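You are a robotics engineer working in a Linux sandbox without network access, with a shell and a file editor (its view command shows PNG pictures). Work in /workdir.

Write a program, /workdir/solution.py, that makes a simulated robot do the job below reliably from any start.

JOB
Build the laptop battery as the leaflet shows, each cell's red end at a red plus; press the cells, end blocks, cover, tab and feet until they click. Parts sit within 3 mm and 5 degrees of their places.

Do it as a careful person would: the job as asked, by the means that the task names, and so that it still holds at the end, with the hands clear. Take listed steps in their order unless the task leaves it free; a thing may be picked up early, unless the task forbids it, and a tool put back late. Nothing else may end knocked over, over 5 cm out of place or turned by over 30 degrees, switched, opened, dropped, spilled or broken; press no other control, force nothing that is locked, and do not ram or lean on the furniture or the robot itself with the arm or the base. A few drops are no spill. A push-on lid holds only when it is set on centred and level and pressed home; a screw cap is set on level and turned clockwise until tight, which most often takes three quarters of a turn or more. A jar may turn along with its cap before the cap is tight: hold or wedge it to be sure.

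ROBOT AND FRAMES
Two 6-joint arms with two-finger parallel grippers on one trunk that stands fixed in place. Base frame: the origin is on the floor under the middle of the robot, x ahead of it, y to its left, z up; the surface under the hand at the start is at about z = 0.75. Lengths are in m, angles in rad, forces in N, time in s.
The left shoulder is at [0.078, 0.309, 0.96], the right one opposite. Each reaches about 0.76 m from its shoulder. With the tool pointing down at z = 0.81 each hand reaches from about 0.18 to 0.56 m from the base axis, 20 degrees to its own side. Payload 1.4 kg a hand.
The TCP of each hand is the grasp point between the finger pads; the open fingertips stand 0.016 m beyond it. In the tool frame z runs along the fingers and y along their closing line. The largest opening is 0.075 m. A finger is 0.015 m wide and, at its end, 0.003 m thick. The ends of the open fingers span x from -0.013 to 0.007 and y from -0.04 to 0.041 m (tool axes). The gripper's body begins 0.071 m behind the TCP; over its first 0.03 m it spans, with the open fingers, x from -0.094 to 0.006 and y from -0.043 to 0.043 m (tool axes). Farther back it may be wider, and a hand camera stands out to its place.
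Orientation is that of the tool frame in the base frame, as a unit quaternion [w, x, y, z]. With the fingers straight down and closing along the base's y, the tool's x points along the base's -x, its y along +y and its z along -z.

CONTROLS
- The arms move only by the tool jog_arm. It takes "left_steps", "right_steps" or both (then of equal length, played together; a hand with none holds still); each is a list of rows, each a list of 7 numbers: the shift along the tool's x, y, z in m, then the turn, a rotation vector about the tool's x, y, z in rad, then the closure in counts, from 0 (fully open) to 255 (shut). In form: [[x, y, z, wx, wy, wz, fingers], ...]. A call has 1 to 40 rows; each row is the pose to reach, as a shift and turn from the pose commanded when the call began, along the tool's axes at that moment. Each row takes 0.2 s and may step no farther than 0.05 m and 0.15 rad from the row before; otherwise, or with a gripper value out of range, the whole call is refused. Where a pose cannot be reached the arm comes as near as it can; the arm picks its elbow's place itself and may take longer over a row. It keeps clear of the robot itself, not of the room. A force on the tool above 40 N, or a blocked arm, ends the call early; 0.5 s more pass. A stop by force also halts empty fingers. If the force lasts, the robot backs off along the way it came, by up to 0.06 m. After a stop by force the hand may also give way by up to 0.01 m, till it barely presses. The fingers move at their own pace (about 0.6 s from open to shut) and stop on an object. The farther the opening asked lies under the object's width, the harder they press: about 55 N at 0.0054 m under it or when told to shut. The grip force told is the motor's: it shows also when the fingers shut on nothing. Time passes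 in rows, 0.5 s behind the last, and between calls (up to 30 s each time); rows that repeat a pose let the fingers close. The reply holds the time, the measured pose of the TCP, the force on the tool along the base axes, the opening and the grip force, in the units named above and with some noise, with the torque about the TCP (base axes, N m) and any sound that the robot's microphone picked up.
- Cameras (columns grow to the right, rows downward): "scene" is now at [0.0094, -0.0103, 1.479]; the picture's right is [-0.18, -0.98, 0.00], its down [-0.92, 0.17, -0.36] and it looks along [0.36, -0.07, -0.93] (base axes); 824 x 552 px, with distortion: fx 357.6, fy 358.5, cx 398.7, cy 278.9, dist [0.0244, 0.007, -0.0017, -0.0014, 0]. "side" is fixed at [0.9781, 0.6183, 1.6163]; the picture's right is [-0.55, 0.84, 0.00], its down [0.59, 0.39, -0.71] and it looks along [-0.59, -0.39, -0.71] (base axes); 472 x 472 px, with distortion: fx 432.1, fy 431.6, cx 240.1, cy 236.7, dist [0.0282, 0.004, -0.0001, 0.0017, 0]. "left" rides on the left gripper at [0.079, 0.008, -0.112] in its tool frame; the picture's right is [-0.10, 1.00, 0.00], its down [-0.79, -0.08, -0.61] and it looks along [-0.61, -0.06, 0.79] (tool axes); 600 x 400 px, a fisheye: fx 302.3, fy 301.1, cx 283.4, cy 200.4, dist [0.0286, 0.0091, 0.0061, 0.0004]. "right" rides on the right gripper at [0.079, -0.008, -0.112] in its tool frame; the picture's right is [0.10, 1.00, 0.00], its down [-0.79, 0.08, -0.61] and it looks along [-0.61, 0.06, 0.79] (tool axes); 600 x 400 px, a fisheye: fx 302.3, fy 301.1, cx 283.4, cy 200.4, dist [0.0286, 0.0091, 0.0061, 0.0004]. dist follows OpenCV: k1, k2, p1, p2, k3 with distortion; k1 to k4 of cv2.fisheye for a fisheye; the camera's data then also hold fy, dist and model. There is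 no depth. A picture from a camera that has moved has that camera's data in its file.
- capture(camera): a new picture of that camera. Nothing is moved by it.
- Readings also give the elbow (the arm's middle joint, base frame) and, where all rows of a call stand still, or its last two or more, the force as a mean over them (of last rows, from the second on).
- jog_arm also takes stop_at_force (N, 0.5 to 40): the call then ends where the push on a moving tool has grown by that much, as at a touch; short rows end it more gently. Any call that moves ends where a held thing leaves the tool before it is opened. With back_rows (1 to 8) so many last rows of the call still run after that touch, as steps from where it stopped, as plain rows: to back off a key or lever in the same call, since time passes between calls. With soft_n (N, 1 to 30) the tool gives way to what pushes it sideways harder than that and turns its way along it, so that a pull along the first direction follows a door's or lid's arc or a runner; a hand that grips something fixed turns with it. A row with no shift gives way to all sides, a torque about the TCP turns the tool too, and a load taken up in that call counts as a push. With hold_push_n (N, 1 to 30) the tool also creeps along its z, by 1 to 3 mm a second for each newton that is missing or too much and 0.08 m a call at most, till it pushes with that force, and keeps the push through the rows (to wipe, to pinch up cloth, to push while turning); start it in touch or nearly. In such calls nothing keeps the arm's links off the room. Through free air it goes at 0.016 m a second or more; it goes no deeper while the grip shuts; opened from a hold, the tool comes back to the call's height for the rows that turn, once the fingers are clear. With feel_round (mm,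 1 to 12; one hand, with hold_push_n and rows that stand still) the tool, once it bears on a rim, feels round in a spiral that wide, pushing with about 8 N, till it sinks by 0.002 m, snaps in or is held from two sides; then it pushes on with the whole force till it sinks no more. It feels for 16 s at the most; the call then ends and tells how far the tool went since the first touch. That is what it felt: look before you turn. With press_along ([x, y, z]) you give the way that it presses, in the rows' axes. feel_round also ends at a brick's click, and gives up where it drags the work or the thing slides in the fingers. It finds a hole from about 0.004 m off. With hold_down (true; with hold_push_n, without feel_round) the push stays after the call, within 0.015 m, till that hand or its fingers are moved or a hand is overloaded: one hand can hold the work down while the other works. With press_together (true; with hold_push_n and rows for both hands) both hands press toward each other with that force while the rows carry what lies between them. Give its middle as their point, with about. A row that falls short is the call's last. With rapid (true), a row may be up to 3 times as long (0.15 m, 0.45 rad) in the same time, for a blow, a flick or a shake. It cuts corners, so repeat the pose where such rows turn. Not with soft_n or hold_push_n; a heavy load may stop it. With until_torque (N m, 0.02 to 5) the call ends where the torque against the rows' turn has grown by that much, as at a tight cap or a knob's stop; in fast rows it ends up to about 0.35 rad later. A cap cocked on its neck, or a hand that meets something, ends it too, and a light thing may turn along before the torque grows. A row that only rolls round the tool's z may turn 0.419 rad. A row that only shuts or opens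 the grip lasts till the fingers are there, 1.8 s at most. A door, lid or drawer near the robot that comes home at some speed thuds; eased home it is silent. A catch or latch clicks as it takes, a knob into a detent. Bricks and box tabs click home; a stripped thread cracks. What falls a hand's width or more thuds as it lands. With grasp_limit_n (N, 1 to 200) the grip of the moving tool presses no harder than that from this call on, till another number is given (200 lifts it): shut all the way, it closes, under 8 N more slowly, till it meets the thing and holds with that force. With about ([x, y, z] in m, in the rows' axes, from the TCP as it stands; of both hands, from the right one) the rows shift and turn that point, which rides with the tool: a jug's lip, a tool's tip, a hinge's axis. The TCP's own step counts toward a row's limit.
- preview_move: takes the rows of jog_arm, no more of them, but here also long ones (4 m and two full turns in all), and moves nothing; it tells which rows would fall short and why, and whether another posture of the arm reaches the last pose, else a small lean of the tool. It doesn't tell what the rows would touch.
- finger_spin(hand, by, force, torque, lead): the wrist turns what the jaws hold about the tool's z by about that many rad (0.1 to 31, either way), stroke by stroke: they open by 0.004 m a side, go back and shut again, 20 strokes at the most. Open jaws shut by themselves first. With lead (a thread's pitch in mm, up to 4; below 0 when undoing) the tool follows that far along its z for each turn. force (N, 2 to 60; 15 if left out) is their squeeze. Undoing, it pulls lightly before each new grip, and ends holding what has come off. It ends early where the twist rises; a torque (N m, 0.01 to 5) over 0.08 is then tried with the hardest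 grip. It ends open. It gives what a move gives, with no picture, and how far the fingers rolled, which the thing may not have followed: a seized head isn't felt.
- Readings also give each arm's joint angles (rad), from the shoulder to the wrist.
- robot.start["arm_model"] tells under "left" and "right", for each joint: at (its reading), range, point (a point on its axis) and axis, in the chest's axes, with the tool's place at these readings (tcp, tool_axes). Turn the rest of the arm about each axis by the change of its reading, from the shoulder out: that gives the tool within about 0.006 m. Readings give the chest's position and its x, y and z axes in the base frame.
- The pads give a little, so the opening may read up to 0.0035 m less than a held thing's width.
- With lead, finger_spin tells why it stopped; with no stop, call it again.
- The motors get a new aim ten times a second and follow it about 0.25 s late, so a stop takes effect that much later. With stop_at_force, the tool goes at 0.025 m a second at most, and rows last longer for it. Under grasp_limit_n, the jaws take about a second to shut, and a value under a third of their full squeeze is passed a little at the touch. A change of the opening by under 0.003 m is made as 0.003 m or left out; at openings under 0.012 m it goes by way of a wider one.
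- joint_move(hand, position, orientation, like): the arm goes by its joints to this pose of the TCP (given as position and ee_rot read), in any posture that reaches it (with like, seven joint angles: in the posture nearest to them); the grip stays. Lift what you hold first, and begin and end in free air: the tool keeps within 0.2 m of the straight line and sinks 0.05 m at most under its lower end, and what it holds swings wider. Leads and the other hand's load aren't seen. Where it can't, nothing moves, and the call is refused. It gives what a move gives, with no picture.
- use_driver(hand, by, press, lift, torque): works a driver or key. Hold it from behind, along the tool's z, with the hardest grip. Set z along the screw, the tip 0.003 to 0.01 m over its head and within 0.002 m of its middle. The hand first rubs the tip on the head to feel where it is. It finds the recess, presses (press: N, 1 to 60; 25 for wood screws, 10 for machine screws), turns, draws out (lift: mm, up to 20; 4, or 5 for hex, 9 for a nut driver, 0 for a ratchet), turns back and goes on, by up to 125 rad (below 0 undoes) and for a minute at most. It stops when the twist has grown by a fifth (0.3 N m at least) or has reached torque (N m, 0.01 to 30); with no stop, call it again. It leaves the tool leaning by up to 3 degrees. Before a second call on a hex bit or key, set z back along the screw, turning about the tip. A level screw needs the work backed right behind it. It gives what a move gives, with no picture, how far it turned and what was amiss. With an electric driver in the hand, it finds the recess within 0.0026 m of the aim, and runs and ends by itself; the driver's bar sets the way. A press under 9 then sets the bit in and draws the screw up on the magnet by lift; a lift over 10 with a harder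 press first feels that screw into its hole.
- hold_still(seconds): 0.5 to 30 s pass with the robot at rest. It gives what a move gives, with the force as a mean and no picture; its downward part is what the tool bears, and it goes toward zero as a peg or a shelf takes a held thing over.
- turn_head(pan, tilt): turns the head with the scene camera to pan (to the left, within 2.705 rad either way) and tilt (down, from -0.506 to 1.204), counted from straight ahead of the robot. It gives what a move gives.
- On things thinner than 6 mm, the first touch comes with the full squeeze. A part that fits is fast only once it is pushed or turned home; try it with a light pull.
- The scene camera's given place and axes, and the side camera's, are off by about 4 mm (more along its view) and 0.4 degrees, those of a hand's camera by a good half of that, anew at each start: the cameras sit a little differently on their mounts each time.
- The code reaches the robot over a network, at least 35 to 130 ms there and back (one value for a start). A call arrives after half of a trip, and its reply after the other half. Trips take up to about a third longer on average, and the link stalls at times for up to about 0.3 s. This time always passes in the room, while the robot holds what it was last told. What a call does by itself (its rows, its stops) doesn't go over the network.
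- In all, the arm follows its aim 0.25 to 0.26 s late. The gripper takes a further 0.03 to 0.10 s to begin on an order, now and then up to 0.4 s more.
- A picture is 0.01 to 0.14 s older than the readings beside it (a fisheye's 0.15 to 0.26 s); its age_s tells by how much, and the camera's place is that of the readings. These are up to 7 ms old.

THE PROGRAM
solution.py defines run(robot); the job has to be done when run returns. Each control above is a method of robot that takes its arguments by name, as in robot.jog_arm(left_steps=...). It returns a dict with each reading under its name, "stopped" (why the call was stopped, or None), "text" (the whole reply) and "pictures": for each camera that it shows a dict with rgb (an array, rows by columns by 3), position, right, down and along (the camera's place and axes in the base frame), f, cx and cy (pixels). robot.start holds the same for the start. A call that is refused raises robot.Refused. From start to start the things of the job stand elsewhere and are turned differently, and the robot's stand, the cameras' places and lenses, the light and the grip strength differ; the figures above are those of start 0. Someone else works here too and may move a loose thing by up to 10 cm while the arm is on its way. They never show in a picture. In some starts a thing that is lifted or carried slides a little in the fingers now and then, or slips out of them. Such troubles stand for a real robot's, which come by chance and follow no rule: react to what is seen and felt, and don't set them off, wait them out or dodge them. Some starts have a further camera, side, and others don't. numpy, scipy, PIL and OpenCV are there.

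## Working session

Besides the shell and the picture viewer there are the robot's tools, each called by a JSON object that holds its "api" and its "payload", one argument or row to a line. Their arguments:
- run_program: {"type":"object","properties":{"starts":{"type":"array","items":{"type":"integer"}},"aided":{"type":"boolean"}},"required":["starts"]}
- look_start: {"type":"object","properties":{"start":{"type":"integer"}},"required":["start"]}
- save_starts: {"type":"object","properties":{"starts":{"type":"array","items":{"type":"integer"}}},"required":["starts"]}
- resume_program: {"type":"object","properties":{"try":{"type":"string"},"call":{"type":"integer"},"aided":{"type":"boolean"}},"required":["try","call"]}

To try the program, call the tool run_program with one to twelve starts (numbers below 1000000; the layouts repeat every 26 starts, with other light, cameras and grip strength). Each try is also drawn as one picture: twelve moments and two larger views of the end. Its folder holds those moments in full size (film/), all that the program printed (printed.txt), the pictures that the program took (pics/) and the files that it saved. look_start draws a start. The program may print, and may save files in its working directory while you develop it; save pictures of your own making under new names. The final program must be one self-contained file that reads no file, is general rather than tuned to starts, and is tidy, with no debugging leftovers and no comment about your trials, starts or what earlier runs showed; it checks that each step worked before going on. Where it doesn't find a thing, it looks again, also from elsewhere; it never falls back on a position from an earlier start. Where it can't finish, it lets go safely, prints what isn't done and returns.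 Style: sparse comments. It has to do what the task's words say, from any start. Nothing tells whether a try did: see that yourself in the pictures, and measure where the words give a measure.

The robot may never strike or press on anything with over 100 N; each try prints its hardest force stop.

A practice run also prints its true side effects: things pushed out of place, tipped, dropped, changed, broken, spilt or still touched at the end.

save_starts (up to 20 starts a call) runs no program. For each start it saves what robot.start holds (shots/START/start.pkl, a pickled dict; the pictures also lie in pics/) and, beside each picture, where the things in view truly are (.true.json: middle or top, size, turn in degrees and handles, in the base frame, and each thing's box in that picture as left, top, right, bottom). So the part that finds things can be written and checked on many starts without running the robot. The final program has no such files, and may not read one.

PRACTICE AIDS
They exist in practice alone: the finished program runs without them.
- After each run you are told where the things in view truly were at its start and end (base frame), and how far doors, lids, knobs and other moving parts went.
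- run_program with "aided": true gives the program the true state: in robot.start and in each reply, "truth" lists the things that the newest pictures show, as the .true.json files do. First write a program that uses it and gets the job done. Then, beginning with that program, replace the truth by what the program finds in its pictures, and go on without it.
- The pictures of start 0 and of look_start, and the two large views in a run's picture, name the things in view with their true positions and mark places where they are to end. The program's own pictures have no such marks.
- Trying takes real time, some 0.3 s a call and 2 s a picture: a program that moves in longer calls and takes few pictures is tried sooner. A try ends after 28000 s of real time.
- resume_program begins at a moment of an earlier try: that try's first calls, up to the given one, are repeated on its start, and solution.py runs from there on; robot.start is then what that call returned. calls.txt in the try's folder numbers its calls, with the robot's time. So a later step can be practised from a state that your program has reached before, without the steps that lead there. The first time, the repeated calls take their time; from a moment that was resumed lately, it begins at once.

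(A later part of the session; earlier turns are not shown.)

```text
truly, parts that move: top key slides from 0 (shut) to 2 (open) mm: -0 at the start, -0 to -0 on the way, -0 at the end; pgup key slides from 0 (shut) to 2 (open) mm: -0 at the start, -0 to -0 on the way, -0 at the end; f five key slides from 0 (shut) to 2 (open) mm: -0 at the start, -0 to -0 on the way, -0 at the end; f six key slides from 0 (shut) to 2 (open) mm: -0 at the start, -0 to -0 on the way, -0 at the end; f four key slides from 0 (shut) to 2 (open) mm: -0 at the start, -0 to -0 on the way, -0 at the end; louder button slides from 0 (shut) to 1 (open) mm: -0 at the start, -0 to -0 on the way, -0 at the end; quieter button slides from 0 (shut) to 1 (open) mm: -0 at the start, -0 to -0 on the way, -0 at the end; f one key slides from 0 (shut) to 2 (open) mm: -0 at the start, -0 to -0 on the way, -0 at the end
Trouble: the grasp of the foot failed
Trouble: something is in the way of the left hand
Trouble: the right foot does not go in
The battery is built.

start 207: the program ran to its end; ended at 822 s after 452 calls; force stops 1, the hardest at 40 N; side effects: none; picture: runs/052_start207/film.png
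truly, at the start (base frame, m): red protection board middle [0.477, -0.183, 0.759], turned 80.0 degrees; yellow thermal cutout middle [0.24, -0.202, 0.769], turned -90.0 degrees; green round cell middle [0.379, 0.224, 0.769], turned -102.0 degrees; green round cell middle [0.359, 0.131, 0.769], turned 78.0 degrees; green round cell middle [0.436, 0.212, 0.769], turned 78.0 degrees; green round cell middle [0.415, 0.118, 0.769], turned -102.0 degrees; green round cell middle [0.492, 0.2, 0.769], turned -102.0 degrees; green round cell middle [0.472, 0.106, 0.769], turned -102.0 degrees; blue contact block middle [0.345, -0.24, 0.767], turned -30.0 degrees; white charge gauge middle [0.432, -0.282, 0.767], turned -137.0 degrees; black battery cover middle [0.32, -0.047, 0.768], turned -102.0 degrees; orange release tab middle [0.246, -0.092, 0.757], turned -122.0 degrees; grey battery foot middle [0.255, -0.019, 0.755], turned 34.0 degrees; grey battery foot middle [0.225, -0.346, 0.765], turned -13.0 degrees; grey battery shell middle [0.416, -0.068, 0.768], turned -102.0 degrees; battery mat board middle [0.377, -0.06, 0.758], turned -102.0 degrees
truly, at the end (base frame, m): red protection board middle [0.422, -0.039, 0.772], turned 78.0 degrees; yellow thermal cutout middle [0.402, -0.135, 0.772], turned -103.0 degrees; green round cell middle [0.418, -0.14, 0.772], turned -102.0 degrees; green round cell middle [0.384, -0.132, 0.772], turned -102.0 degrees; green round cell middle [0.399, -0.065, 0.772], turned -102.0 degrees; green round cell middle [0.447, -0.005, 0.772], turned -102.0 degrees; green round cell middle [0.413, 0.003, 0.772], turned -102.0 degrees; green round cell middle [0.432, -0.072, 0.772], turned -102.0 degrees; blue contact block middle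 [0.391, -0.181, 0.773], turned 78.0 degrees; white charge gauge middle [0.44, 0.044, 0.773], turned -104.0 degrees; black battery cover middle [0.416, -0.068, 0.779], turned -102.0 degrees; orange release tab middle [0.428, -0.071, 0.79], turned 77.0 degrees; grey battery foot middle [0.433, 0.012, 0.79], turned -104.0 degrees; grey battery foot middle [0.398, -0.148, 0.79], turned 79.0 degrees; battery leaflet middle [0.54, 0.504, 0.883], turned -82.0 degrees; copper heat sink middle [0.529, -0.331, 0.766], turned -104.0 degrees
truly, parts that move: power button slides from 0 (shut) to 1 (open) mm: -0 at the start, -0 to -0 on the way, -0 at the end; f five key slides from 0 (shut) to 2 (open) mm: -0 at the start, -0 to -0 on the way, -0 at the end; louder button slides from 0 (shut) to 1 (open) mm: -0 at the start, -0 to -0 on the way, -0 at the end; quieter button slides from 0 (shut) to 1 (open) mm: -0 at the start, -0 to -0 on the way, -0 at the end; fan wheel turns from 0 (shut) to 360 (open) degrees: -0 at the start, -0 to -0 on the way, -0 at the end; front left heat sink screw turns from 0 (shut) to 2320 (open) degrees: 0 at the start, 0 to 0 on the way, 0 at the end; front right heat sink screw turns from 0 (shut) to 2320 (open) degrees: 0 at the start, 0 to 0 on the way, 0 at the end; f one key slides from 0 (shut) to 2 (open) mm: -0 at the start, -0 to -0 on the way, -0 at the end
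The battery is built.

start 208: the program ran to its end; ended at 937 s after 472 calls; force stops 0; side effects: none; picture: runs/052_start208/film.png
truly, at the start (base frame, m): red protection board middle [0.422, -0.228, 0.769], turned -153.0 degrees; yellow thermal cutout middle [0.471, -0.338, 0.754], turned 88.0 degrees; green round cell middle [0.431, 0.255, 0.769], turned -104.0 degrees; green round cell middle [0.408, 0.162, 0.769], turned 76.0 degrees; green round cell middle [0.488, 0.241, 0.769], turned 76.0 degrees; green round cell middle [0.464, 0.148, 0.769], turned -104.0 degrees; green round cell middle [0.544, 0.227, 0.769], turned -104.0 degrees; green round cell middle [0.52, 0.134, 0.769], turned -104.0 degrees; blue contact block middle [0.337, -0.332, 0.767], turned 153.0 degrees; white charge gauge middle [0.326, -0.382, 0.757], turned -95.0 degrees; black battery cover middle [0.314, -0.025, 0.768], turned -103.0 degrees; orange release tab middle [0.241, -0.318, 0.763], turned 23.0 degrees; grey battery foot middle [0.523, -0.031, 0.765], turned -21.0 degrees; grey battery foot middle [0.297, -0.249, 0.765], turned -88.0 degrees; battery mat board middle [0.42, -0.029, 0.758], turned -104.0 degrees; grey battery shell middle [0.459, -0.038, 0.768], turned -104.0 degrees
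truly, at the end (base frame, m): red protection board middle [0.467, -0.009, 0.772], turned -104.0 degrees; yellow thermal cutout middle [0.442, -0.104, 0.772], turned 76.0 degrees; green round cell middle [0.476, -0.042, 0.772], turned -104.0 degrees; green round cell middle [0.425, -0.101, 0.772], turned -104.0 degrees; green round cell middle [0.459, 0.033, 0.772], turned -104.0 degrees; green round cell middle [0.459, -0.109, 0.772], turned -105.0 degrees; green round cell middle [0.442, -0.034, 0.772], turned -104.0 degrees; green round cell middle [0.492, 0.025, 0.772], turned -103.0 degrees; blue contact block middle [0.431, -0.15, 0.773], turned -105.0 degrees; white charge gauge middle [0.487, 0.074, 0.773], turned 76.0 degrees; black battery cover middle [0.459, -0.038, 0.779], turned -104.0 degrees; orange release tab middle [0.472, -0.041, 0.79], turned 76.0 degrees; grey battery foot middle [0.439, -0.118, 0.79], turned -104.0 degrees; grey battery foot middle [0.479, 0.041, 0.79], turned -104.0 degrees; copper heat sink middle [0.563, -0.305, 0.766], turned -106.0 degrees; fan wheel middle [0.546, -0.354, 0.766], turned to -0.0 degrees (shut 0.0, open 360.0)
truly, parts that move: fan wheel turns from 0 (shut) to 360 (open) degrees: -0 at the start, -0 to -0 on the way, -0 at the end; f five key slides from 0 (shut) to 2 (open) mm: -0 at the start, -0 to -0 on the way, -0 at the end; f four key slides from 0 (shut) to 2 (open) mm: -0 at the start, -0 to -0 on the way, -0 at the end; louder button slides from 0 (shut) to 1 (open) mm: -0 at the start, -0 to -0 on the way, -0 at the end; quieter button slides from 0 (shut) to 1 (open) mm: -0 at the start, -0 to -0 on the way, -0 at the end; f one key slides from 0 (shut) to 2 (open) mm: -0 at the start, -0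 to -0 on the way, -0 at the end; f two key slides from 0 (shut) to 2 (open) mm: -0 at the start, -0 to -0 on the way, -0 at the end; front right heat sink screw turns from 0 (shut) to 2320 (open) degrees: 0 at the start, 0 to 0 on the way, 0 at the end
Trouble: the cell is not under the fingers
The battery is built.

start 209: the program ran to its end; ended at 745 s after 392 calls; force stops 0; side effects: none; picture: runs/052_start209/film.png
truly, at the start (base frame, m): red protection board middle [0.522, -0.286, 0.769], turned -8.0 degrees; yellow thermal cutout middle [0.352, -0.237, 0.769], turned 107.0 degrees; green round cell middle [0.374, 0.28, 0.769], turned -88.0 degrees; green round cell middle [0.343, 0.181, 0.769], turned 86.0 degrees; green round cell middle [0.432, 0.281, 0.769], turned 92.0 degrees; green round cell middle [0.434, 0.185, 0.769], turned -88.0 degrees; green round cell middle [0.49, 0.283, 0.769], turned -88.0 degrees; green round cell middle [0.515, 0.189, 0.771], turned 150.0 degrees; blue contact block middle [0.433, -0.308, 0.767], turned 14.0 degrees; white charge gauge middle [0.316, -0.034, 0.757], turned 172.0 degrees; black battery cover middle [0.381, 0.002, 0.768], turned -88.0 degrees; orange release tab middle [0.471, -0.363, 0.755], turned 172.0 degrees; grey battery foot middle [0.313, 0.064, 0.755], turned 157.0 degrees; grey battery foot middle [0.439, -0.184, 0.765], turned -178.0 degrees; battery mat board middle [0.439, 0.004, 0.758], turned -88.0 degrees; grey battery shell middle [0.479, 0.005, 0.768], turned -88.0 degrees
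truly, at the end (base frame, m): red protection board middle [0.478, 0.034, 0.772], turned 92.0 degrees; yellow thermal cutout middle [0.481, -0.064, 0.772], turned 92.0 degrees; green round cell middle [0.498, -0.064, 0.772], turned -89.0 degrees; green round cell middle [0.464, -0.065, 0.772], turned -88.0 degrees; green round cell middle [0.462, 0.004, 0.772], turned -88.0 degrees; green round cell middle [0.494, 0.074, 0.772], turned -88.0 degrees; green round cell middle [0.496, 0.005, 0.772], turned -88.0 degrees; green round cell middle [0.46, 0.073, 0.772], turned -89.0 degrees; blue contact block middle [0.483, -0.111, 0.773], turned 91.0 degrees; white charge gauge middle [0.476, 0.12, 0.773], turned 92.0 degrees; black battery cover middle [0.479, 0.005, 0.779], turned -88.0 degrees; orange release tab middle [0.492, 0.005, 0.79], turned -89.0 degrees; grey battery foot middle [0.477, 0.087, 0.79], turned -89.0 degrees; grey battery foot middle [0.481, -0.077, 0.79], turned 91.0 degrees; battery leaflet middle [0.462, 0.59, 0.883], turned -68.0 degrees; top key middle [0.588, 0.366, 0.774], slid to -0.0 (shut 0.0, open 0.002)
truly, parts that move: top key slides from 0 (shut) to 2 (open) mm: -0 at the start, -0 to -0 on the way, -0 at the end; prt key slides from 0 (shut) to 2 (open) mm: -0 at the start, -0 to -0 on the way, -0 at the end; f five key slides from 0 (shut) to 2 (open) mm: -0 at the start, -0 to -0 on the way, -0 at the end; f four key slides from 0 (shut) to 2 (open) mm: -0 at the start, -0 to -0 on the way, -0 at the end; louder button slides from 0 (shut) to 1 (open) mm: -0 at the start, -0 to -0 on the way, -0 at the end; quieter button slides from 0 (shut) to 1 (open) mm: -0 at the start, -0 to -0 on the way, -0 at the end; f one key slides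 from 0 (shut) to 2 (open) mm: -0 at the start, -0 to -0 on the way, -0 at the end; f two key slides from 0 (shut) to 2 (open) mm: -0 at the start, -0 to -0 on the way, -0 at the end
The battery is built.

start 210: the program ran to its end; ended at 900 s after 479 calls; force stops 0; side effects: none; picture: runs/052_start210/film.png
truly, at the start (base frame, m): red protection board middle [0.461, -0.287, 0.766], turned 68.0 degrees; yellow thermal cutout middle [0.428, -0.191, 0.769], turned 147.0 degrees; green round cell middle [0.328, 0.338, 0.769], turned -89.0 degrees; green round cell middle [0.33, 0.242, 0.769], turned 91.0 degrees; green round cell middle [0.386, 0.339, 0.769], turned 91.0 degrees; green round cell middle [0.369, 0.245, 0.769], turned -83.0 degrees; green round cell middle [0.444, 0.341, 0.769], turned -89.0 degrees; green round cell middle [0.446, 0.245, 0.769], turned -89.0 degrees; blue contact block middle [0.512, -0.178, 0.764], turned 142.0 degrees; white charge gauge middle [0.345, -0.285, 0.76], turned 63.0 degrees; black battery cover middle [0.335, 0.06, 0.768], turned -89.0 degrees; orange release tab middle [0.266, 0.067, 0.757], turned 116.0 degrees; grey battery foot middle [0.306, -0.119, 0.765], turned -5.0 degrees; grey battery foot middle [0.377, -0.21, 0.765], turned -139.0 degrees; battery mat board middle [0.393, 0.061, 0.758], turned -89.0 degrees; grey battery shell middle [0.433, 0.062, 0.768], turned -89.0 degrees
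truly, at the end (base frame, m): red protection board middle [0.432, 0.093, 0.772], turned 91.0 degrees; yellow thermal cutout middle [0.434, -0.005, 0.772], turned 91.0 degrees; green round cell middle [0.45, 0.064, 0.772], turned -88.0 degrees; green round cell middle [0.417, -0.006, 0.772], turned -89.0 degrees; green round cell middle [0.415, 0.063, 0.772], turned -88.0 degrees; green round cell middle [0.448, 0.132, 0.772], turned -89.0 degrees; green round cell middle [0.414, 0.132, 0.772], turned -89.0 degrees; green round cell middle [0.452, -0.005, 0.772], turned -88.0 degrees; blue contact block middle [0.435, -0.052, 0.773], turned 91.0 degrees; white charge gauge middle [0.43, 0.179, 0.773], turned -88.0 degrees; black battery cover middle [0.433, 0.063, 0.779], turned -89.0 degrees; orange release tab middle [0.446, 0.063, 0.79], turned -89.0 degrees; grey battery foot middle [0.431, 0.145, 0.79], turned -89.0 degrees; grey battery foot middle [0.435, -0.019, 0.79], turned -86.0 degrees; battery leaflet middle [0.418, 0.647, 0.883], turned -69.0 degrees; top key middle [0.543, 0.423, 0.774], slid to -0.0 (shut 0.0, open 0.002)
truly, parts that move: top key slides from 0 (shut) to 2 (open) mm: -0 at the start, -0 to -0 on the way, -0 at the end; power button slides from 0 (shut) to 1 (open) mm: -0 at the start, -0 to -0 on the way, -0 at the end; num key slides from 0 (shut) to 2 (open) mm: -0 at the start, -0 to -0 on the way, -0 at the end; f five key slides from 0 (shut) to 2 (open) mm: -0 at the start, -0 to -0 on the way, -0 at the end; louder button slides from 0 (shut) to 1 (open) mm: -0 at the start, -0 to -0 on the way, -0 at the end; quieter button slides from 0 (shut) to 1 (open) mm: -0 at the start, -0 to -0 on the way, -0 at the end; fan wheel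 turns from 0 (shut) to 360 (open) degrees: -0 at the start, -0 to -0 on the way, -0 at the end; front right heat sink screw turns from 0 (shut) to 2320 (open) degrees: 0 at the start, 0 to 0 on the way, 0 at the end
The battery is built.

start 211: the program ran to its end; ended at 864 s after 473 calls; force stops 0; side effects: none; picture: runs/052_start211/film.png
truly, at the start (base frame, m): red protection board middle [0.476, -0.202, 0.769], turned -86.0 degrees; yellow thermal cutout middle [0.361, -0.244, 0.759], turned -62.0 degrees; green round cell middle [0.343, 0.296, 0.769], turned -82.0 degrees; green round cell middle [0.356, 0.201, 0.769], turned 98.0 degrees; green round cell middle [0.4, 0.304, 0.769], turned 98.0 degrees; green round cell middle [0.414, 0.209, 0.769], turned -82.0 degrees; green round cell middle [0.458, 0.312, 0.769], turned -82.0 degrees; green round cell middle [0.493, 0.233, 0.769], turned 119.0 degrees; blue contact block middle [0.388, -0.354, 0.757], turned 178.0 degrees; white charge gauge middle [0.463, -0.319, 0.757], turned 176.0 degrees; black battery cover middle [0.356, 0.005, 0.768], turned 106.0 degrees; orange release tab middle [0.407, -0.158, 0.765], turned -77.0 degrees; grey battery foot middle [0.56, -0.033, 0.762], turned 99.0 degrees; grey battery foot middle [0.368, -0.167, 0.765], turned -87.0 degrees; battery mat board middle [0.439, 0.029, 0.758], turned -82.0 degrees; grey battery shell middle [0.479, 0.034, 0.768], turned -82.0 degrees
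truly, at the end (base frame, m): red protection board middle [0.474, 0.064, 0.772], turned 98.0 degrees; yellow thermal cutout middle [0.487, -0.033, 0.772], turned -82.0 degrees; green round cell middle [0.505, -0.032, 0.772], turned -81.0 degrees; green round cell middle [0.461, 0.032, 0.772], turned -82.0 degrees; green round cell middle [0.452, 0.1, 0.772], turned -82.0 degrees; green round cell middle [0.486, 0.105, 0.772], turned -82.0 degrees; green round cell middle [0.496, 0.037, 0.772], turned -82.0 degrees; green round cell middle [0.471, -0.037, 0.772], turned -82.0 degrees; blue contact block middle [0.494, -0.08, 0.773], turned 98.0 degrees; white charge gauge middle [0.462, 0.148, 0.773], turned -82.0 degrees; black battery cover middle [0.478, 0.034, 0.779], turned -82.0 degrees; orange release tab middle [0.491, 0.036, 0.79], turned -83.0 degrees; grey battery foot middle [0.49, -0.047, 0.79], turned 98.0 degrees; grey battery foot middle [0.467, 0.115, 0.79], turned -84.0 degrees; battery leaflet middle [0.397, 0.614, 0.883], turned -62.0 degrees; top key middle [0.548, 0.406, 0.774], slid to -0.0 (shut 0.0, open 0.002)
truly, parts that move: top key slides from 0 (shut) to 2 (open) mm: -0 at the start, -0 to -0 on the way, -0 at the end; prt key slides from 0 (shut) to 2 (open) mm: -0 at the start, -0 to -0 on the way, -0 at the end; scr key slides from 0 (shut) to 2 (open) mm: -0 at the start, -0 to -0 on the way, -0 at the end; power button slides from 0 (shut) to 1 (open) mm: -0 at the start, -0 to -0 on the way, -0 at the end; f five key slides from 0 (shut) to 2 (open) mm: -0 at the start, -0 to -0 on the way, -0 at the end; louder button slides from 0 (shut) to 1 (open) mm: -0 at the start, -0 to -0 on the way, -0 at the end; quieter button slides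 from 0 (shut) to 1 (open) mm: -0 at the start, -0 to -0 on the way, -0 at the end; fan wheel turns from 0 (shut) to 360 (open) degrees: -0 at the start, -0 to -0 on the way, -0 at the end
Trouble: the grasp of the cover failed
The battery is built.
```

```bash
cd /workdir && cmp solution.py tmp/sol052.py && echo same && wc -l solution.py && ls runs | tail -15 && ls runs/052_start205 && ls runs/052_start205/pics | wc -l && tail -40 runs/052_start205/printed.txt
```

```text
same
2055 solution.py
051_start196
051_start197
051_start198
052_start200
052_start201
052_start202
052_start203
052_start204
052_start205
052_start206
052_start207
052_start208
052_start209
052_start210
052_start211
calls.txt
film
film.png
pics
printed.txt
solution.py
1414
Trouble: the left arm stopped short: stopped in row 4 (left hand): the held thing left the tool; the commanded pose is now the measured one
Trouble: the grasp of the foot failed
Trouble: no foot is to be seen
Trouble: no foot is to be seen
Trouble: no foot is to be seen
Trouble: no foot is to be seen
Trouble: no foot is to be seen
Trouble: no foot is to be seen
Trouble: no foot is to be seen
Trouble: no foot is to be seen
Trouble: no foot is to be seen
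Trouble: no foot is to be seen
Trouble: no foot is to be seen
Trouble: no foot is to be seen
Trouble: no foot is to be seen
Not done: right foot, tab
```

```bash
cd /workdir && grep -n "on_bench\|LAPTOPS" src/*.py && wc -l src/*.py
```

```text
src/40_world.py:36:LAPTOPS = [box((-410, -48), (93, 600), (TABLE, 22)), box((-60, 335), (98, 600), (TABLE, 18)), box((10, 140), (190, 600), (0, 90))]
src/40_world.py:38:CLUTTER = LAPTOPS + [LEAFLET, PAPER]
src/55_find.py:36:def on_bench(points):
src/55_find.py:119:        return list(places[on_bench(places)])
src/55_find.py:186:        order = np.argsort(-score - 1e5 * on_bench(poses[:, :3, 3]))
src/60_arm.py:265:                elif points[:, 2].min() < height - 3 or min(clearance(points, LAPTOPS), self.chain.room(self.chain.forward(q))) < 14:
    72 src/10_math.py
    61 src/20_kin.py
    86 src/30_solid.py
   182 src/40_world.py
   172 src/50_vision.py
   259 src/55_find.py
   352 src/60_arm.py
   261 src/70_plan.py
   272 src/80_scene.py
   360 src/90_job.py
  2077 total
```

```bash
cd /workdir && cat src/40_world.py src/55_find.py
```

```text
# ---------------------------------------------------------------- the bench and the kit

MAT, BROWN, WOOD, PINK = (98, 128, 154), (90, 65, 35), (150, 135, 100), (175, 145, 150)
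DARK, SLATE, GREY, METAL, CREAM = (42, 42, 42), (70, 70, 73), (156, 155, 158), (150, 145, 135), (228, 222, 212)
RED, MAROON, ORANGE, YELLOW = (195, 60, 52), (156, 68, 66), (224, 113, 66), (232, 198, 70)
GREEN, BLUE, GOLD, PAPER_WHITE = (88, 168, 96), (70, 110, 180), (135, 130, 140), (172, 166, 166)
MAT_HEIGHT, TABLE, FLOOR = 760.0, -10.0, 3.0
MAT_X, MAT_Y, TABLE_RIGHT, TABLE_FRONT = (-320.0, 320.0), (-145.0, 65.0), 417.6, -184.7
OUTWARD, MAT_EDGES = np.array([-EX, EX, -EY, EY]), np.abs([*MAT_X, *MAT_Y])
SHELL_HALF = np.array([134.2, 29.5])
BAYS = [(x, y) for y in (17.3, -17.3) for x in (-69.0, 0.0, 69.0)]
RAILS = list(itertools.product((-182.3, -278.45), (-97.8, -39.9, 18)))
COVER_HEIGHT, COVER_RAISE = 13.15, 10.8
CLIPS = [(-82.3, 0.0, 8.8, 13.75), (82.3, 0.0, 8.8, 13.75), (0.0, 13.1, 13.8, 7.7)]
SIDES = list(itertools.product((1, -1), repeat=2))


def decal(x, y, z, colour):
    return box(x, y, (z, z + 0.1), colour)


def bench_solids():
    on_mat = pose((0, np.mean(MAT_Y), 0))
    solids = [box((-900, TABLE_RIGHT), (TABLE_FRONT, 600), (-40, TABLE), WOOD)]
    solids += [rounded_box(320, 105, z, 1.5, colour).moved(on_mat) for z, colour in (((TABLE, -0.5), BROWN), ((-0.5, 0), MAT))]
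    for s, t in SIDES:
        solids += [box((s * 135.7, s * 141), (t * 13.9, t * 36.2), (0, 5.9), CREAM),
                   box((s * 118.7, s * 135.7), (t * 31, t * 36.2), (0, 5.9), CREAM)]
    for (x, y), s in itertools.product(RAILS, (-8.1, 8.1)):
        solids.append(box(both(22, x), both(1.85, y + s), (0, 2.45), PINK))
    return solids


LEAFLET = Solid([(-350, -24, TABLE), (-418, 175, TABLE), (-800, -185, TABLE), (-860, 30, TABLE),
                 (-400, 110, 260), (-425, 175, 260), (-840, -40, 260), (-860, 30, 260)], None)
LAPTOPS = [box((-410, -48), (93, 600), (TABLE, 22)), box((-60, 335), (98, 600), (TABLE, 18)), box((10, 140), (190, 600), (0, 90))]
PAPER = box((-70, TABLE_RIGHT), (77, 600), (-20, TABLE + 0.2))
CLUTTER = LAPTOPS + [LEAFLET, PAPER]
PLATFORM = box((-75, 156), both(410), (860, 895))


def shell_solids():
    solids = [box(both(134.2), both(29.5), (0, FLOOR), SLATE)]
    for s in (1, -1):
        solids += [box(both(134.2), (s * 26.8, s * 29.5), (FLOOR, 10.5), SLATE),
                   box((s * 130.7, s * 134.2), both(26.8), (FLOOR, 10.5), SLATE),
                   box((s * 125.9, s * 130.8), both(26.5), (FLOOR, 14), SLATE),
                   box(both(103.5), (s * 5.1, s * 7.75), (FLOOR, 10.9), SLATE),
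                   box(both(1.45, s * 103.5), both(7.9), (FLOOR, 10.9), SLATE),
                   box((-124.1, -106.5), (s * 15.5, s * 18.2), (FLOOR, 10.3), SLATE),
                   box((106.5, 124.1), (s * 18.5, s * 21.2), (FLOOR, 10.3), SLATE)]
        solids += [box(both(1.45, x), (s * 7.9, s * 23.4), (FLOOR, 13), METAL) for x in (-103.5, -34.5, 34.5, 103.5)]
    solids += [box(both(1.55, x), both(5.1), (FLOOR, 10.9), SLATE) for x in (-92.15, 32.1, 50.85, 85.15)]
    for x, y in BAYS:
        solids += [decal(both(5.1, x + 24), both(1.3, y), FLOOR, RED), decal(both(1.3, x + 24), both(5.1, y), FLOOR, RED),
                   decal(both(5.1, x - 24), both(1.3, y), FLOOR, CREAM)]
    return solids


def cover_solids():
    top = COVER_HEIGHT / 2
    solids = [box(x, both(29.5), both(top), SLATE) for x in ((-134.3, -120.3), (-111.2, 107.95), (123.6, 134.3))]
    solids.append(decal(both(55.4), (-25.2, -2.75), top, CREAM))
    for s in (1, -1):
        solids += [box((-120.3, -111.2), (s * 10.65, s * 29.5), both(top), SLATE),
                   box((107.95, 123.6), (s * 14.8, s * 29.5), both(top), SLATE)]
    for (s, t), (x, y, a, b) in itertools.product(SIDES, CLIPS):
        solids += [box((x + s * a, x + s * (a + 1.6)), (y + t * (b - 3.75), y + t * (b + 1.6)), (top, top + 1.9), (75, 75, 82)),
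                   box((x + s * (a - 3.75), x + s * a), (y + t * b, y + t * (b + 1.6)), (top, top + 1.9), (75, 75, 82))]
    return solids


def cuboid(size, colour=None):
    return box(*(both(side / 2) for side in size), colour)


class Kind:
    """What one sort of part looks like, in a frame at its middle that is the work frame's once it is seated.

    Its marks tell its top from its underside.
    """

    def __init__(self, name, size, colour, marks=(), solids=None):
        self.name, self.size, self.colour, self.marks = name, np.array(size, float), np.array(colour, float), list(marks)
        self.hull = rod(both(size[0] / 2), size[1] / 2, colour) if name == "cell" else cuboid(size, colour)
        self.solids = self.marks + (solids or [self.hull])
        self.sample_skin(400)

    def sample_skin(self, count):
        """Spreads points over the surface, each with its normal, colour and area."""
        sides = np.vstack([np.eye(3), -np.eye(3)])
        areas = np.tile(self.size.prod() / self.size, 2)
        outward = np.repeat(sides, np.round(count * areas / areas.sum()).astype(int), 0)
        scatter = np.outer(np.arange(len(outward)), (0.8191725, 0.6710436, 0.5497005)) % 1 - 0.5
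        starts = np.where(outward == 0, scatter * self.size, outward * (self.size / 2 + 2))
        hits = [cast(self.solids, start, -side[None]) for start, side in zip(starts, outward)]
        depth, index = np.array([hit[0][0] for hit in hits]), np.array([hit[2][0] for hit in hits])
        starts, outward, depth, index = (values[index >= 0] for values in (starts, outward, depth, index))
        self.points = starts - depth[:, None] * outward
        self.normals = self.hull.normals[np.argmax(self.points @ self.hull.normals.T + self.hull.offsets, 1)]
        self.colours = np.array([self.solids[i].colour for i in index], np.float32)
        self.marked = index < len(self.marks)
        self.areas = areas.sum() / count / np.abs(self.normals).sum(1)


CELL = Kind("cell", (65, 18, 18), GREEN, solids=[rod((-32.5, 22.5), 9, GREEN), rod((22.5, 32.5), 9, RED)])
GAUGE = Kind("gauge", (20, 30, 15), CREAM, [decal(both(3), both(1.5, y), 7.5, GREEN) for y in (-7.5, -2.5, 2.5, 7.5)])
BLOCK = Kind("block", (20, 36, 15), BLUE, [decal(both(6), both(1, 4 * k), 7.5, GOLD) for k in range(-3, 4)])
BOARD = Kind("board", (120, 9, 18), MAROON, [decal(both(7, x), both(2.5), 9, SLATE) for x in (-45, -15, 15, 45)],
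             [cuboid((120, 9, 18), MAROON)] + [box(both(8, x), both(4.6), both(4), SLATE) for x in (-45, -15, 15, 45)])
CUTOUT = Kind("cutout", (30, 9, 18), YELLOW, [box(both(4), both(4.6), (3, 9.1), METAL)],
              [cuboid((30, 9, 18), YELLOW), box(both(4), both(4.6), both(3), METAL)])
COVER = Kind("cover", (268.6, 59, COVER_HEIGHT), SLATE, solids=cover_solids())
FOOT = Kind("foot", (16, 26, 11), GREY)
TAB = Kind("tab", (26, 14, 10), ORANGE)

FINGER_TIP = 15.8
FINGER_RINGS = [[(5.8, 0.1, 15.5), (5.8, 2.75, 15.5), (-6.2, 0.1, 16.1), (-6.2, 2.75, 16.1)],
                [(5.8, 0.1, -10.7), (5.8, 7.35, -10.7), (-26.8, 0.45, -10.7), (-26.8, 7.35, -10.7)],
                [(5.8, 4.0, -53.0), (5.8, 24.8, -53.0), (-59.1, 1.3, -53.0), (-59.1, 24.8, -53.0)]]
FINGERS = {s: [Solid(np.array(a + b) * (1, s, 1), DARK) for a, b in zip(FINGER_RINGS, FINGER_RINGS[1:])] for s in (1, -1)}


def finger_solids(width):
    return [solid.moved(pose((0, s * width / 2, 0))) for s in (1, -1) for solid in FINGERS[s]]


def hand_solids(width):
    """Fingers, gripper body, finger rail, motor, and camera."""
    return finger_solids(width) + [box((-94, 7), both(max(45, width / 2 + 26)), (-100, -68)), box((-94, -85), both(32), (-68, -57)),
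                                   box((-76, -12), both(32), (-200, -100)), box((58, 104), both(27), (-142, -98))]


def hand_points():
    """Points along the edges of the shut hand, and the side to which each moves as it opens."""
    points, sides = [], []
    for solid, side, pitch in zip(hand_solids(0), (1, 1, -1, -1, 0, 0, 0, 0), (3.5, 18, 3.5, 18, 14, 20, 60, 16)):
        for a, b in solid.corners[solid.edges[solid.sharp, :2]]:
            line = np.linspace(a, b, 2 + int(norm(b - a) / pitch))
            points, sides = points + list(line), sides + [side] * len(line)
    points, first = np.unique(points, axis=0, return_index=True)
    return points, np.array(sides)[first]


HAND_POINTS, HAND_SIDES = hand_points()


def hand_outline(width):
    return HAND_POINTS + np.multiply.outer(width, HAND_SIDES / 2)[..., None] * EY


class Body:
    """Something rigid on the bench: its pose T and the covariance of that pose."""

    def __init__(self, model, T, cov):
        self.model, self.T, self.cov = model, T, cov

    @property
    def solids(self):
        return moved(self.model, self.T)


class Part(Body):
    """A loose part, with the close-up charts that show it where it now lies and the grasps that have missed it there.

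    Its top is presumed to face up or, if it has toppled off the mat, away from the mat.
    """

    def __init__(self, kind, T):
        super().__init__(kind.solids, T, None)
        self.kind, self.charts, self.sure, self.detours, self.missed = kind, [], False, 0, []
        self.top, self.tries, self.presses = EZ + 0.6 * OUTWARD[np.argmax(OUTWARD @ self.place - MAT_EDGES)], 0, 0

    @property
    def place(self):
        return self.T[:3, 3]

    @property
    def hull(self):
        return self.kind.hull.moved(self.T)


# ---------------------------------------------------------------- finding the parts

GLARE, EDGE_WORTH = 50.0, 4.0


def find_mat(view):
    """The work frame in the base frame, roughly, from the mat's blue rectangle."""
    grid = np.stack([*np.meshgrid(np.arange(-750, 750, 5), np.arange(-450, 450, 5)), np.zeros((180, 300))], -1)
    found = []
    for yaw in np.arange(-135, -44, 2) * DEG:
        frame = pose((500, 0, MAT_HEIGHT), EZ * yaw)
        rgb, seen = view.sample(view.project(apply(frame, grid)))
        blue = np.clip((rgb[..., 2] - rgb[..., 0]) / (rgb.mean(2) + 40), 0, 0.25) * seen
        inner, outer = (cv2.boxFilter(blue, -1, size, normalize=False) for size in ((129, 43), (141, 55)))
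        score = 2 * inner - outer
        found.append((score.max(), frame @ pose(grid.reshape(-1, 3)[score.argmax()] - EY * np.mean(MAT_Y))))
    return max(found, key=lambda item: item[0])[1]


def mismatch(tones, expected, light_slack, fading=0.0):
    """How unlike the expected tones are; gloss and blur may fade a colour by the given share."""
    miss, hue = (tones - expected) * np.float32([1 / light_slack, 10, 18]), expected * np.float32([0, 10, 18]) * fading
    strength = np.sum(hue ** 2, -1)
    colour_miss = np.sum(miss[..., 1:] ** 2, -1) - np.sum(miss * hue, -1) ** 2 / (1 + 1.07 * strength)
    return np.log1p((miss[..., 0] ** 2 + colour_miss / (1 + 0.07 * strength)) / 2)


def creases(rgb):
    """The structure tensor (xx, xy, yy), scaled to about one on the crest of each clear edge."""
    gx, gy = (cv2.Sobel(rgb, -1, *order, scale=1 / 8) for order in ((1, 0), (0, 1)))
    tensor = np.stack([np.mean(product, 2) for product in (gx * gx, 2 * gx * gy, gy * gy)], -1)
    crest = cv2.dilate(tensor[..., 0] + tensor[..., 2], np.ones((5, 5), np.uint8))
    return tensor / (crest + (0.5 + 0.02 * rgb.mean(2)) ** 2)[..., None]


def on_bench(points):
    """Whether a part can lie there: on the table and not among the laptops or under the leaflet."""
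    flat = points.reshape(-1, 3) * (1, 1, 0)
    free = np.min([solid.distance(flat) for solid in CLUTTER], 0) > 3
    return (free & (flat[:, 0] < TABLE_RIGHT) & (flat[:, 1] > TABLE_FRONT) & (flat[:, 1] < 185)).reshape(points.shape[:-1])


def resting(size, R, xy, tipped):
    """Poses of a box, turned by R and put down at xy: on the mat, on the table, or tipped over the mat's edge."""
    half = np.abs(R) @ size / 2
    beyond = xy @ OUTWARD[:, :2].T - MAT_EDGES
    out, beyond = OUTWARD[beyond.argmax(1)], beyond.max(1)
    reach = np.sum(np.abs(out) * half, 1)
    angle = np.arcsin(-TABLE / np.maximum(beyond + reach, -TABLE))
    stable = (beyond + half[:, 2] * np.tan(angle) > -1) & (half[:, 2] * np.tan(angle) < reach + 1) & (beyond < reach)
    corners = (np.array([*itertools.product(MAT_X, MAT_Y)]) - xy[:, None]) @ R[:, :2]
    apart = np.any(np.maximum(corners.min(1), -corners.max(1)) > size / 2 - 2, 1)
    tipped = stable & ~apart & (tipped | ((beyond > 1) & (beyond < reach - 2)))
    tip = Rotation.from_rotvec(np.cross(EZ, out) * (angle * tipped)[:, None])
    arm = beyond[:, None] * out + half * EZ
    T = np.tile(np.eye(4), (len(R), 1, 1))
    T[:, :3, :3] = tip.as_matrix() @ R
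    T[:, :3, 3] = np.c_[xy, TABLE * (~tipped & (beyond > 1))] - beyond[:, None] * out + tip.apply(arm)
    return T


class Chart:
    """A picture laid out on the mat's plane, with how unlike the bare bench each millimetre of it looks."""
    GRID = np.stack([*np.meshgrid(np.arange(-440, 450), np.arange(-215, 215)), np.zeros((430, 890))], -1)
    ORIGIN = GRID[0, 0, :2]
    ON_MAT = np.all(GRID @ OUTWARD.T < MAT_EDGES, -1)
    ON_PAPER = np.all((GRID > (340, 85, -1)) & (GRID < (405, 200, 1)), -1)
    BEHIND, PAPER_STRIPS = GRID[:, 0, 1] > MAT_Y[1] - 2, (np.s_[287:355, 372:430], np.s_[295:, 765:857])

    def __init__(self, view):
        self.view, self.eye, self.close, self.familiar = view, view.eye.copy(), view.eye[2] < 400, []
        rgb, self.seen = view.sample(view.project(self.GRID))
        for known, colour in ((self.ON_MAT & (rgb[..., 2] > 1.2 * rgb[..., 0]), MAT), (self.ON_PAPER, PAPER_WHITE)):
            if np.sum(known & self.seen) > 300:
                rgb *= colour / np.median(rgb[known & self.seen], 0)
                break
        self.tones, self.creases = tone(rgb), creases(rgb)
        self.strange = np.minimum(*(mismatch(self.tones, tone(np.float32(colour)), 0.6) for colour in (MAT, WOOD)))
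        self.even_light(self.seen & (self.strange < 0.6))
        rows = self.tones[self.BEHIND]
        usual = ndimage.median_filter(rows[:, ::5], size=(1, 21, 1)).repeat(5, 1)
        usual = np.clip(usual, np.float32([0, -0.6, -0.03]), np.float32([9, 0.55, 0.16]))
        for region, expected in [(self.BEHIND, usual)] + [(strip, np.median(self.tones[strip], 0)) for strip in self.PAPER_STRIPS]:
            self.strange[region] = np.minimum(self.strange[region], mismatch(self.tones[region], expected, 0.25))
        self.strange, self.clear = np.minimum(self.strange, 2.3), self.seen

    def even_light(self, bare):
        excess = (self.tones[..., 0] - tone(np.float32(MAT))[0]) * bare
        self.tones[..., 0] -= cv2.blur(excess, (121, 121)) / (cv2.blur(np.float32(bare), (121, 121)) + 0.02)

    def pixels(self, points):
        sight = points - self.eye
        return self.eye[:2] - self.ORIGIN + sight[..., :2] * (self.eye[2] / np.maximum(-sight[..., 2:], 1))

    def explain(self, solids):
        """Lets what looks like these solids count as familiar."""
        self.familiar, corners = solids, self.pixels(np.vstack([solid.corners for solid in solids]))
        (left, top), (right, bottom) = np.int32(np.maximum([corners.min(0) - 3, corners.max(0) + 4], 0))
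        grid, tones, strange = (values[top:bottom, left:right] for values in (self.GRID, self.tones, self.strange))
        expected = tone(np.float32(cast(solids, self.eye, unit(grid.reshape(-1, 3) - self.eye))[1].reshape(grid.shape)))
        for shift in itertools.product((-2, 0, 2), repeat=2):
            np.fmin(strange, mismatch(tones, np.roll(expected, shift, (0, 1)), 0.3, 0.3), out=strange)

    def leave_out(self, solids):
        clear = np.uint8(self.seen)
        for solid in solids:
            cv2.fillConvexPoly(clear, cv2.convexHull(np.int32(self.pixels(solid.corners).round())), 0)
        self.clear = cv2.erode(clear, np.ones((5, 5), np.uint8), borderValue=0) > 0

    def spots(self, kind):
        """The places with the most of the kind's colour."""
        looks = tone(np.float32([0.8 * kind.colour, 0.9 * kind.colour + GLARE]))
        unlike = np.minimum(*(mismatch(self.tones[::2, ::2], look, 0.3, 0.3) for look in looks))
        gain = np.clip(self.strange[::2, ::2] - unlike, -0.1, 2) * self.clear[::2, ::2]
        gain = cv2.GaussianBlur(gain, (0, 0), np.sqrt(kind.size[0] * kind.size[1]) / 8)
        peaks = (gain > 0.05) & (gain == ndimage.maximum_filter(gain, 13))
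        places = self.GRID[::2, ::2][peaks][np.argsort(-gain[peaks])]
        places += (self.eye - places) * 5 / self.eye[2]
        return list(places[on_bench(places)])

    def cells(self, points):
        """The index into the chart of where the points show."""
        return tuple(np.int32(np.clip(self.pixels(points).round(), 0, np.array(self.seen.shape[::-1]) - 1)).T[::-1])

    def marking(self, kind, T):
        """How clearly the kind's marks show where the pose puts them, from 0 to 1, and the area that tells."""
        points, normals = apply(T, kind.points), kind.normals @ T[:3, :3].T
        area = np.maximum(normals @ unit(self.eye - T[:3, 3]) - 0.2, 0) * kind.areas * self.seen[self.cells(points)]
        plain, marked = (area > 0) & ~kind.marked, (area > 0) & kind.marked
        if not marked.any() or not plain.any():
            return 0.0, 0.0
        bare = tone(kind.colour * shade(normals))
        odd = self.tones[self.cells(points)] - bare
        alike = plain & (np.max(normals @ normals[marked].T, 1) > 0.9)
        odd, expected = (odd - np.median(odd[alike if alike.any() else plain], 0))[marked], (tone(kind.colours * shade(normals)) - bare)[marked]
        return np.average(np.sum(odd * expected, 1) / np.sum(expected ** 2, 1), weights=area[marked]), area[marked].sum()

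    def colour_evidence(self, kind, poses, visible=True):
        """For each pose, how much of the area that the part would cover looks like it, lit or in the hand's shadow, and that area."""
        R, shifts = poses[:, :3, :3].transpose(0, 2, 1), poses[:, None, :3, 3]
        normals, sight = kind.normals @ R, unit(self.eye - shifts)
        area = np.sum(normals * sight, -1) * kind.areas * visible / (1 - shifts[..., 2] / self.eye[2]) ** 2
        glare = GLARE * np.sum(normals * unit(sight - self.view.T[:3, 2]), -1, keepdims=True) ** 16
        trial, point = np.nonzero(area > 0)
        at = self.cells((kind.points @ R + shifts)[trial, point])
        expected = tone(np.float32(0.95 * kind.colours[point] * shade(normals[trial, point]) + glare[trial, point]))
        area, tones, scores = area[trial, point] * self.clear[at], self.tones[at], []
        for shadow in (0, 0.55) if self.close and kind is not GAUGE else (0,):
            gain = np.clip(self.strange[at] - mismatch(tones, expected - np.float32([shadow, 0, 0]), 0.2, 0.3), -2, 2.5) / 2
            scores.append(np.bincount(trial, (gain - shadow / 15) * area, len(poses)))
        return np.max(scores, 0), np.bincount(trial, area, len(poses))

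    def evidence(self, kind, poses, visible=True):
        score, area = self.colour_evidence(kind, poses, visible)
        return score + (self.edge_evidence(kind.hull, poses) if self.close and kind is not CELL else 0), area

    def shows(self, kind, T, visible=True):
        (colour,), (area,) = self.colour_evidence(kind, T[None], visible)
        area = max(area, np.sum(kind.areas * visible) / 20 + kind.areas.sum() / 20)
        return colour > 0.1 * area and self.evidence(kind, T[None], visible)[0][0] > 0.3 * area

    def edge_evidence(self, hull, poses):
        R, shifts = poses[:, :3, :3], poses[:, None, :3, 3]
        facing = ((self.eye - shifts) @ R)[:, 0] @ hull.normals.T + hull.offsets
        trial, edge = np.nonzero(facing[:, hull.edges[:, 2:]].max(2) > 0.08 * norm(self.eye - shifts))
        ends = self.pixels(hull.corners @ R.transpose(0, 2, 1) + shifts)[trial[:, None], hull.edges[edge, :2]]
        along = ends[:, 1] - ends[:, 0]
        pixels = np.float32(ends[:, :1] + np.linspace(0.07, 0.93, 8)[:, None] * along[:, None])
        x, y = unit(along).T
        response = np.sum(cv2.remap(self.creases, pixels, None, cv2.INTER_LINEAR) * np.c_[y * y, -x * y, x * x][:, None], 2)
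        clear = cv2.remap(np.uint8(self.clear), pixels, None, cv2.INTER_NEAREST)
        return np.bincount(trial, EDGE_WORTH * norm(along) * np.mean((response - 0.25) * clear, 1), len(poses))


def search_resting(kind, charts, guess, face, tipped):
    """The best pose at rest near the guess with that axis upright, by annealing."""
    rng, count = np.random.default_rng(0), 330
    lying = pose(turn=np.cross(np.eye(3)[face], EZ) * np.pi / 2)[:3, :3]
    scale = np.array([kind.size.max() / 6 + 2] * 2 + [0.6])
    state = np.c_[guess[:2, 3] + scale[:2] * rng.standard_normal((count, 2)), rng.uniform(0, 2 * np.pi, count)]
    long = np.argmax(kind.size)
    state[:30] = np.r_[guess[:2, 3], np.arctan2(guess[1, long], guess[0, long]) - long * np.pi / 2] + rng.normal(0, (2, 2, 0.03), (30, 3))
    for heat in np.geomspace(0.6, 0.02, 12):
        poses = resting(kind.size, Rotation.from_rotvec(state[:, 2:] * EZ).as_matrix() @ lying, state[:, :2], tipped)
        score, area = np.mean([chart.evidence(kind, poses) for chart in charts], 0)
        order = np.argsort(-score - 1e5 * on_bench(poses[:, :3, 3]))
        fresh = state[order[rng.integers(16, size=110)]] + heat * scale * rng.standard_normal((110, 3))
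        fresh[:25, 2] += np.pi
        state = np.r_[state[order[:10]], fresh]
    return Fit(poses[order[0]], None, score[order[0]], area[order[0]] + 1)


def relief(solids):
    """How high the solids stand over each millimetre of a chart."""
    heights = np.full(Chart.ON_MAT.shape, TABLE, np.float32)
    for solid in solids:
        under = cv2.fillConvexPoly(np.zeros(heights.shape, np.uint8), cv2.convexHull(np.int32((solid.corners[:, :2] - Chart.ORIGIN).round())), 1) > 0
        up = solid.normals[:, 2] > 0.1
        faces = -(Chart.GRID[under] @ solid.normals[up].T + solid.offsets[up]) / solid.normals[up, 2]
        heights[under] = np.maximum(heights[under], faces.min(1))
    return cv2.erode(heights, np.ones((3, 3), np.uint8))


def search_propped(kind, charts, start, heights):
    """The best pose near the start for a part that lies on other things. Each guess sinks onto them along the line of sight."""
    rng, poses = np.random.default_rng(0), start[None]
    for heat in np.geomspace(1, 0.03, 18):
        steps = heat * rng.standard_normal((120, 6)) * (7, 7, 0, 0.35, 0.35, 0.35) * rng.uniform(0.2, 1, (120, 1))
        poses = np.array([*poses, *(nudged(poses[rng.integers(len(poses))], step) for step in steps)])
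        sight = poses[:, :3, 3] - charts[-1].eye
        for way in (sight / sight[:, 2:], EZ):
            points = np.vstack([kind.points, kind.hull.corners]) @ poses[:, :3, :3].transpose(0, 2, 1) + poses[:, None, :3, 3]
            gaps = points[..., 2] - cv2.remap(heights, np.float32(points[..., :2] - Chart.ORIGIN), None, cv2.INTER_NEAREST, borderValue=TABLE)
            poses[:, :3, 3] -= way * gaps.min(1, keepdims=True)
        score, area = np.mean([chart.evidence(kind, poses) for chart in charts], 0)
        order = np.argsort(area * (poses[:, 2, 3] - poses[:, 2, 3].min()) / 100 - score)[:12]
        poses = poses[order]
    return Fit(poses[0], None, score[order[0]], area[order[0]] + 1)


def locate(kind, charts, guess):
    """The best of the ways in which the part can lie."""
    faces = [2] if kind in (CELL, COVER) else [2, np.argmin(kind.size[:2])]
    at_edge = abs(np.max(OUTWARD @ guess[:3, 3] - MAT_EDGES)) < kind.size.max() / 2
    return max((search_resting(kind, charts, guess, face, tipped) for face in faces for tipped in {False, at_edge}), key=lambda fit: fit.score)


def claim(kind, chart, place):
    """The pose of a part that shows at the place: on the bench, or on a familiar thing in the line of sight."""
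    fit, sight = locate(kind, [chart], pose(place)), unit(place - chart.eye)
    depth = cast(chart.familiar, chart.eye, sight[None])[0][0]
    if np.isinf(depth):
        return fit
    return search_propped(kind, [chart], pose(chart.eye + depth * sight, fit.T[:3, :3]), relief(chart.familiar))


def right_way_up(part, T):
    """The pose or its flip: whichever the marks bear out, else the one whose top faces as presumed."""
    def marking(T):
        strength, area = np.array([chart.marking(part.kind, T) for chart in part.charts] + [(0.15 + 0.01 * T[:3, 2] @ part.top, 1.0)]).T
        return np.average(strength, weights=area)
    return max((T, T @ turned(EX, np.pi)), key=marking)


def find_parts(chart, wanted, known, doubted, standards):
    """(kind, pose) of as many of the wanted kinds as show, by ever lower standards; of two claims on a place the stronger wins."""
    wanted, found = list(wanted), []
    for least in standards:
        chart.leave_out(known + [kind.hull.moved(T) for kind, T in found])
        spare = 4 if chart.close else 1 + (least < 0.2)
        claims = [(kind, claim(kind, chart, place)) for kind in dict.fromkeys(wanted)
                  if not (kind is FOOT and GAUGE in wanted and least > 0.2)
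                  for place in [p for p in chart.spots(kind) if not doubted(kind, p)][:wanted.count(kind) + spare]]
        for kind, fit in sorted(claims, key=lambda item: -item[1].score):
            taken = clearance(apply(fit.T, 0.6 * kind.points), [other.hull.moved(T) for other, T in found]) < 0
            if kind in wanted and not (taken or doubted(kind, fit.T[:3, 3])) and fit.score > least * max(fit.count, kind.areas.sum() / 5):
                wanted.remove(kind)
                found.append((kind, fit.T))
    return found
```

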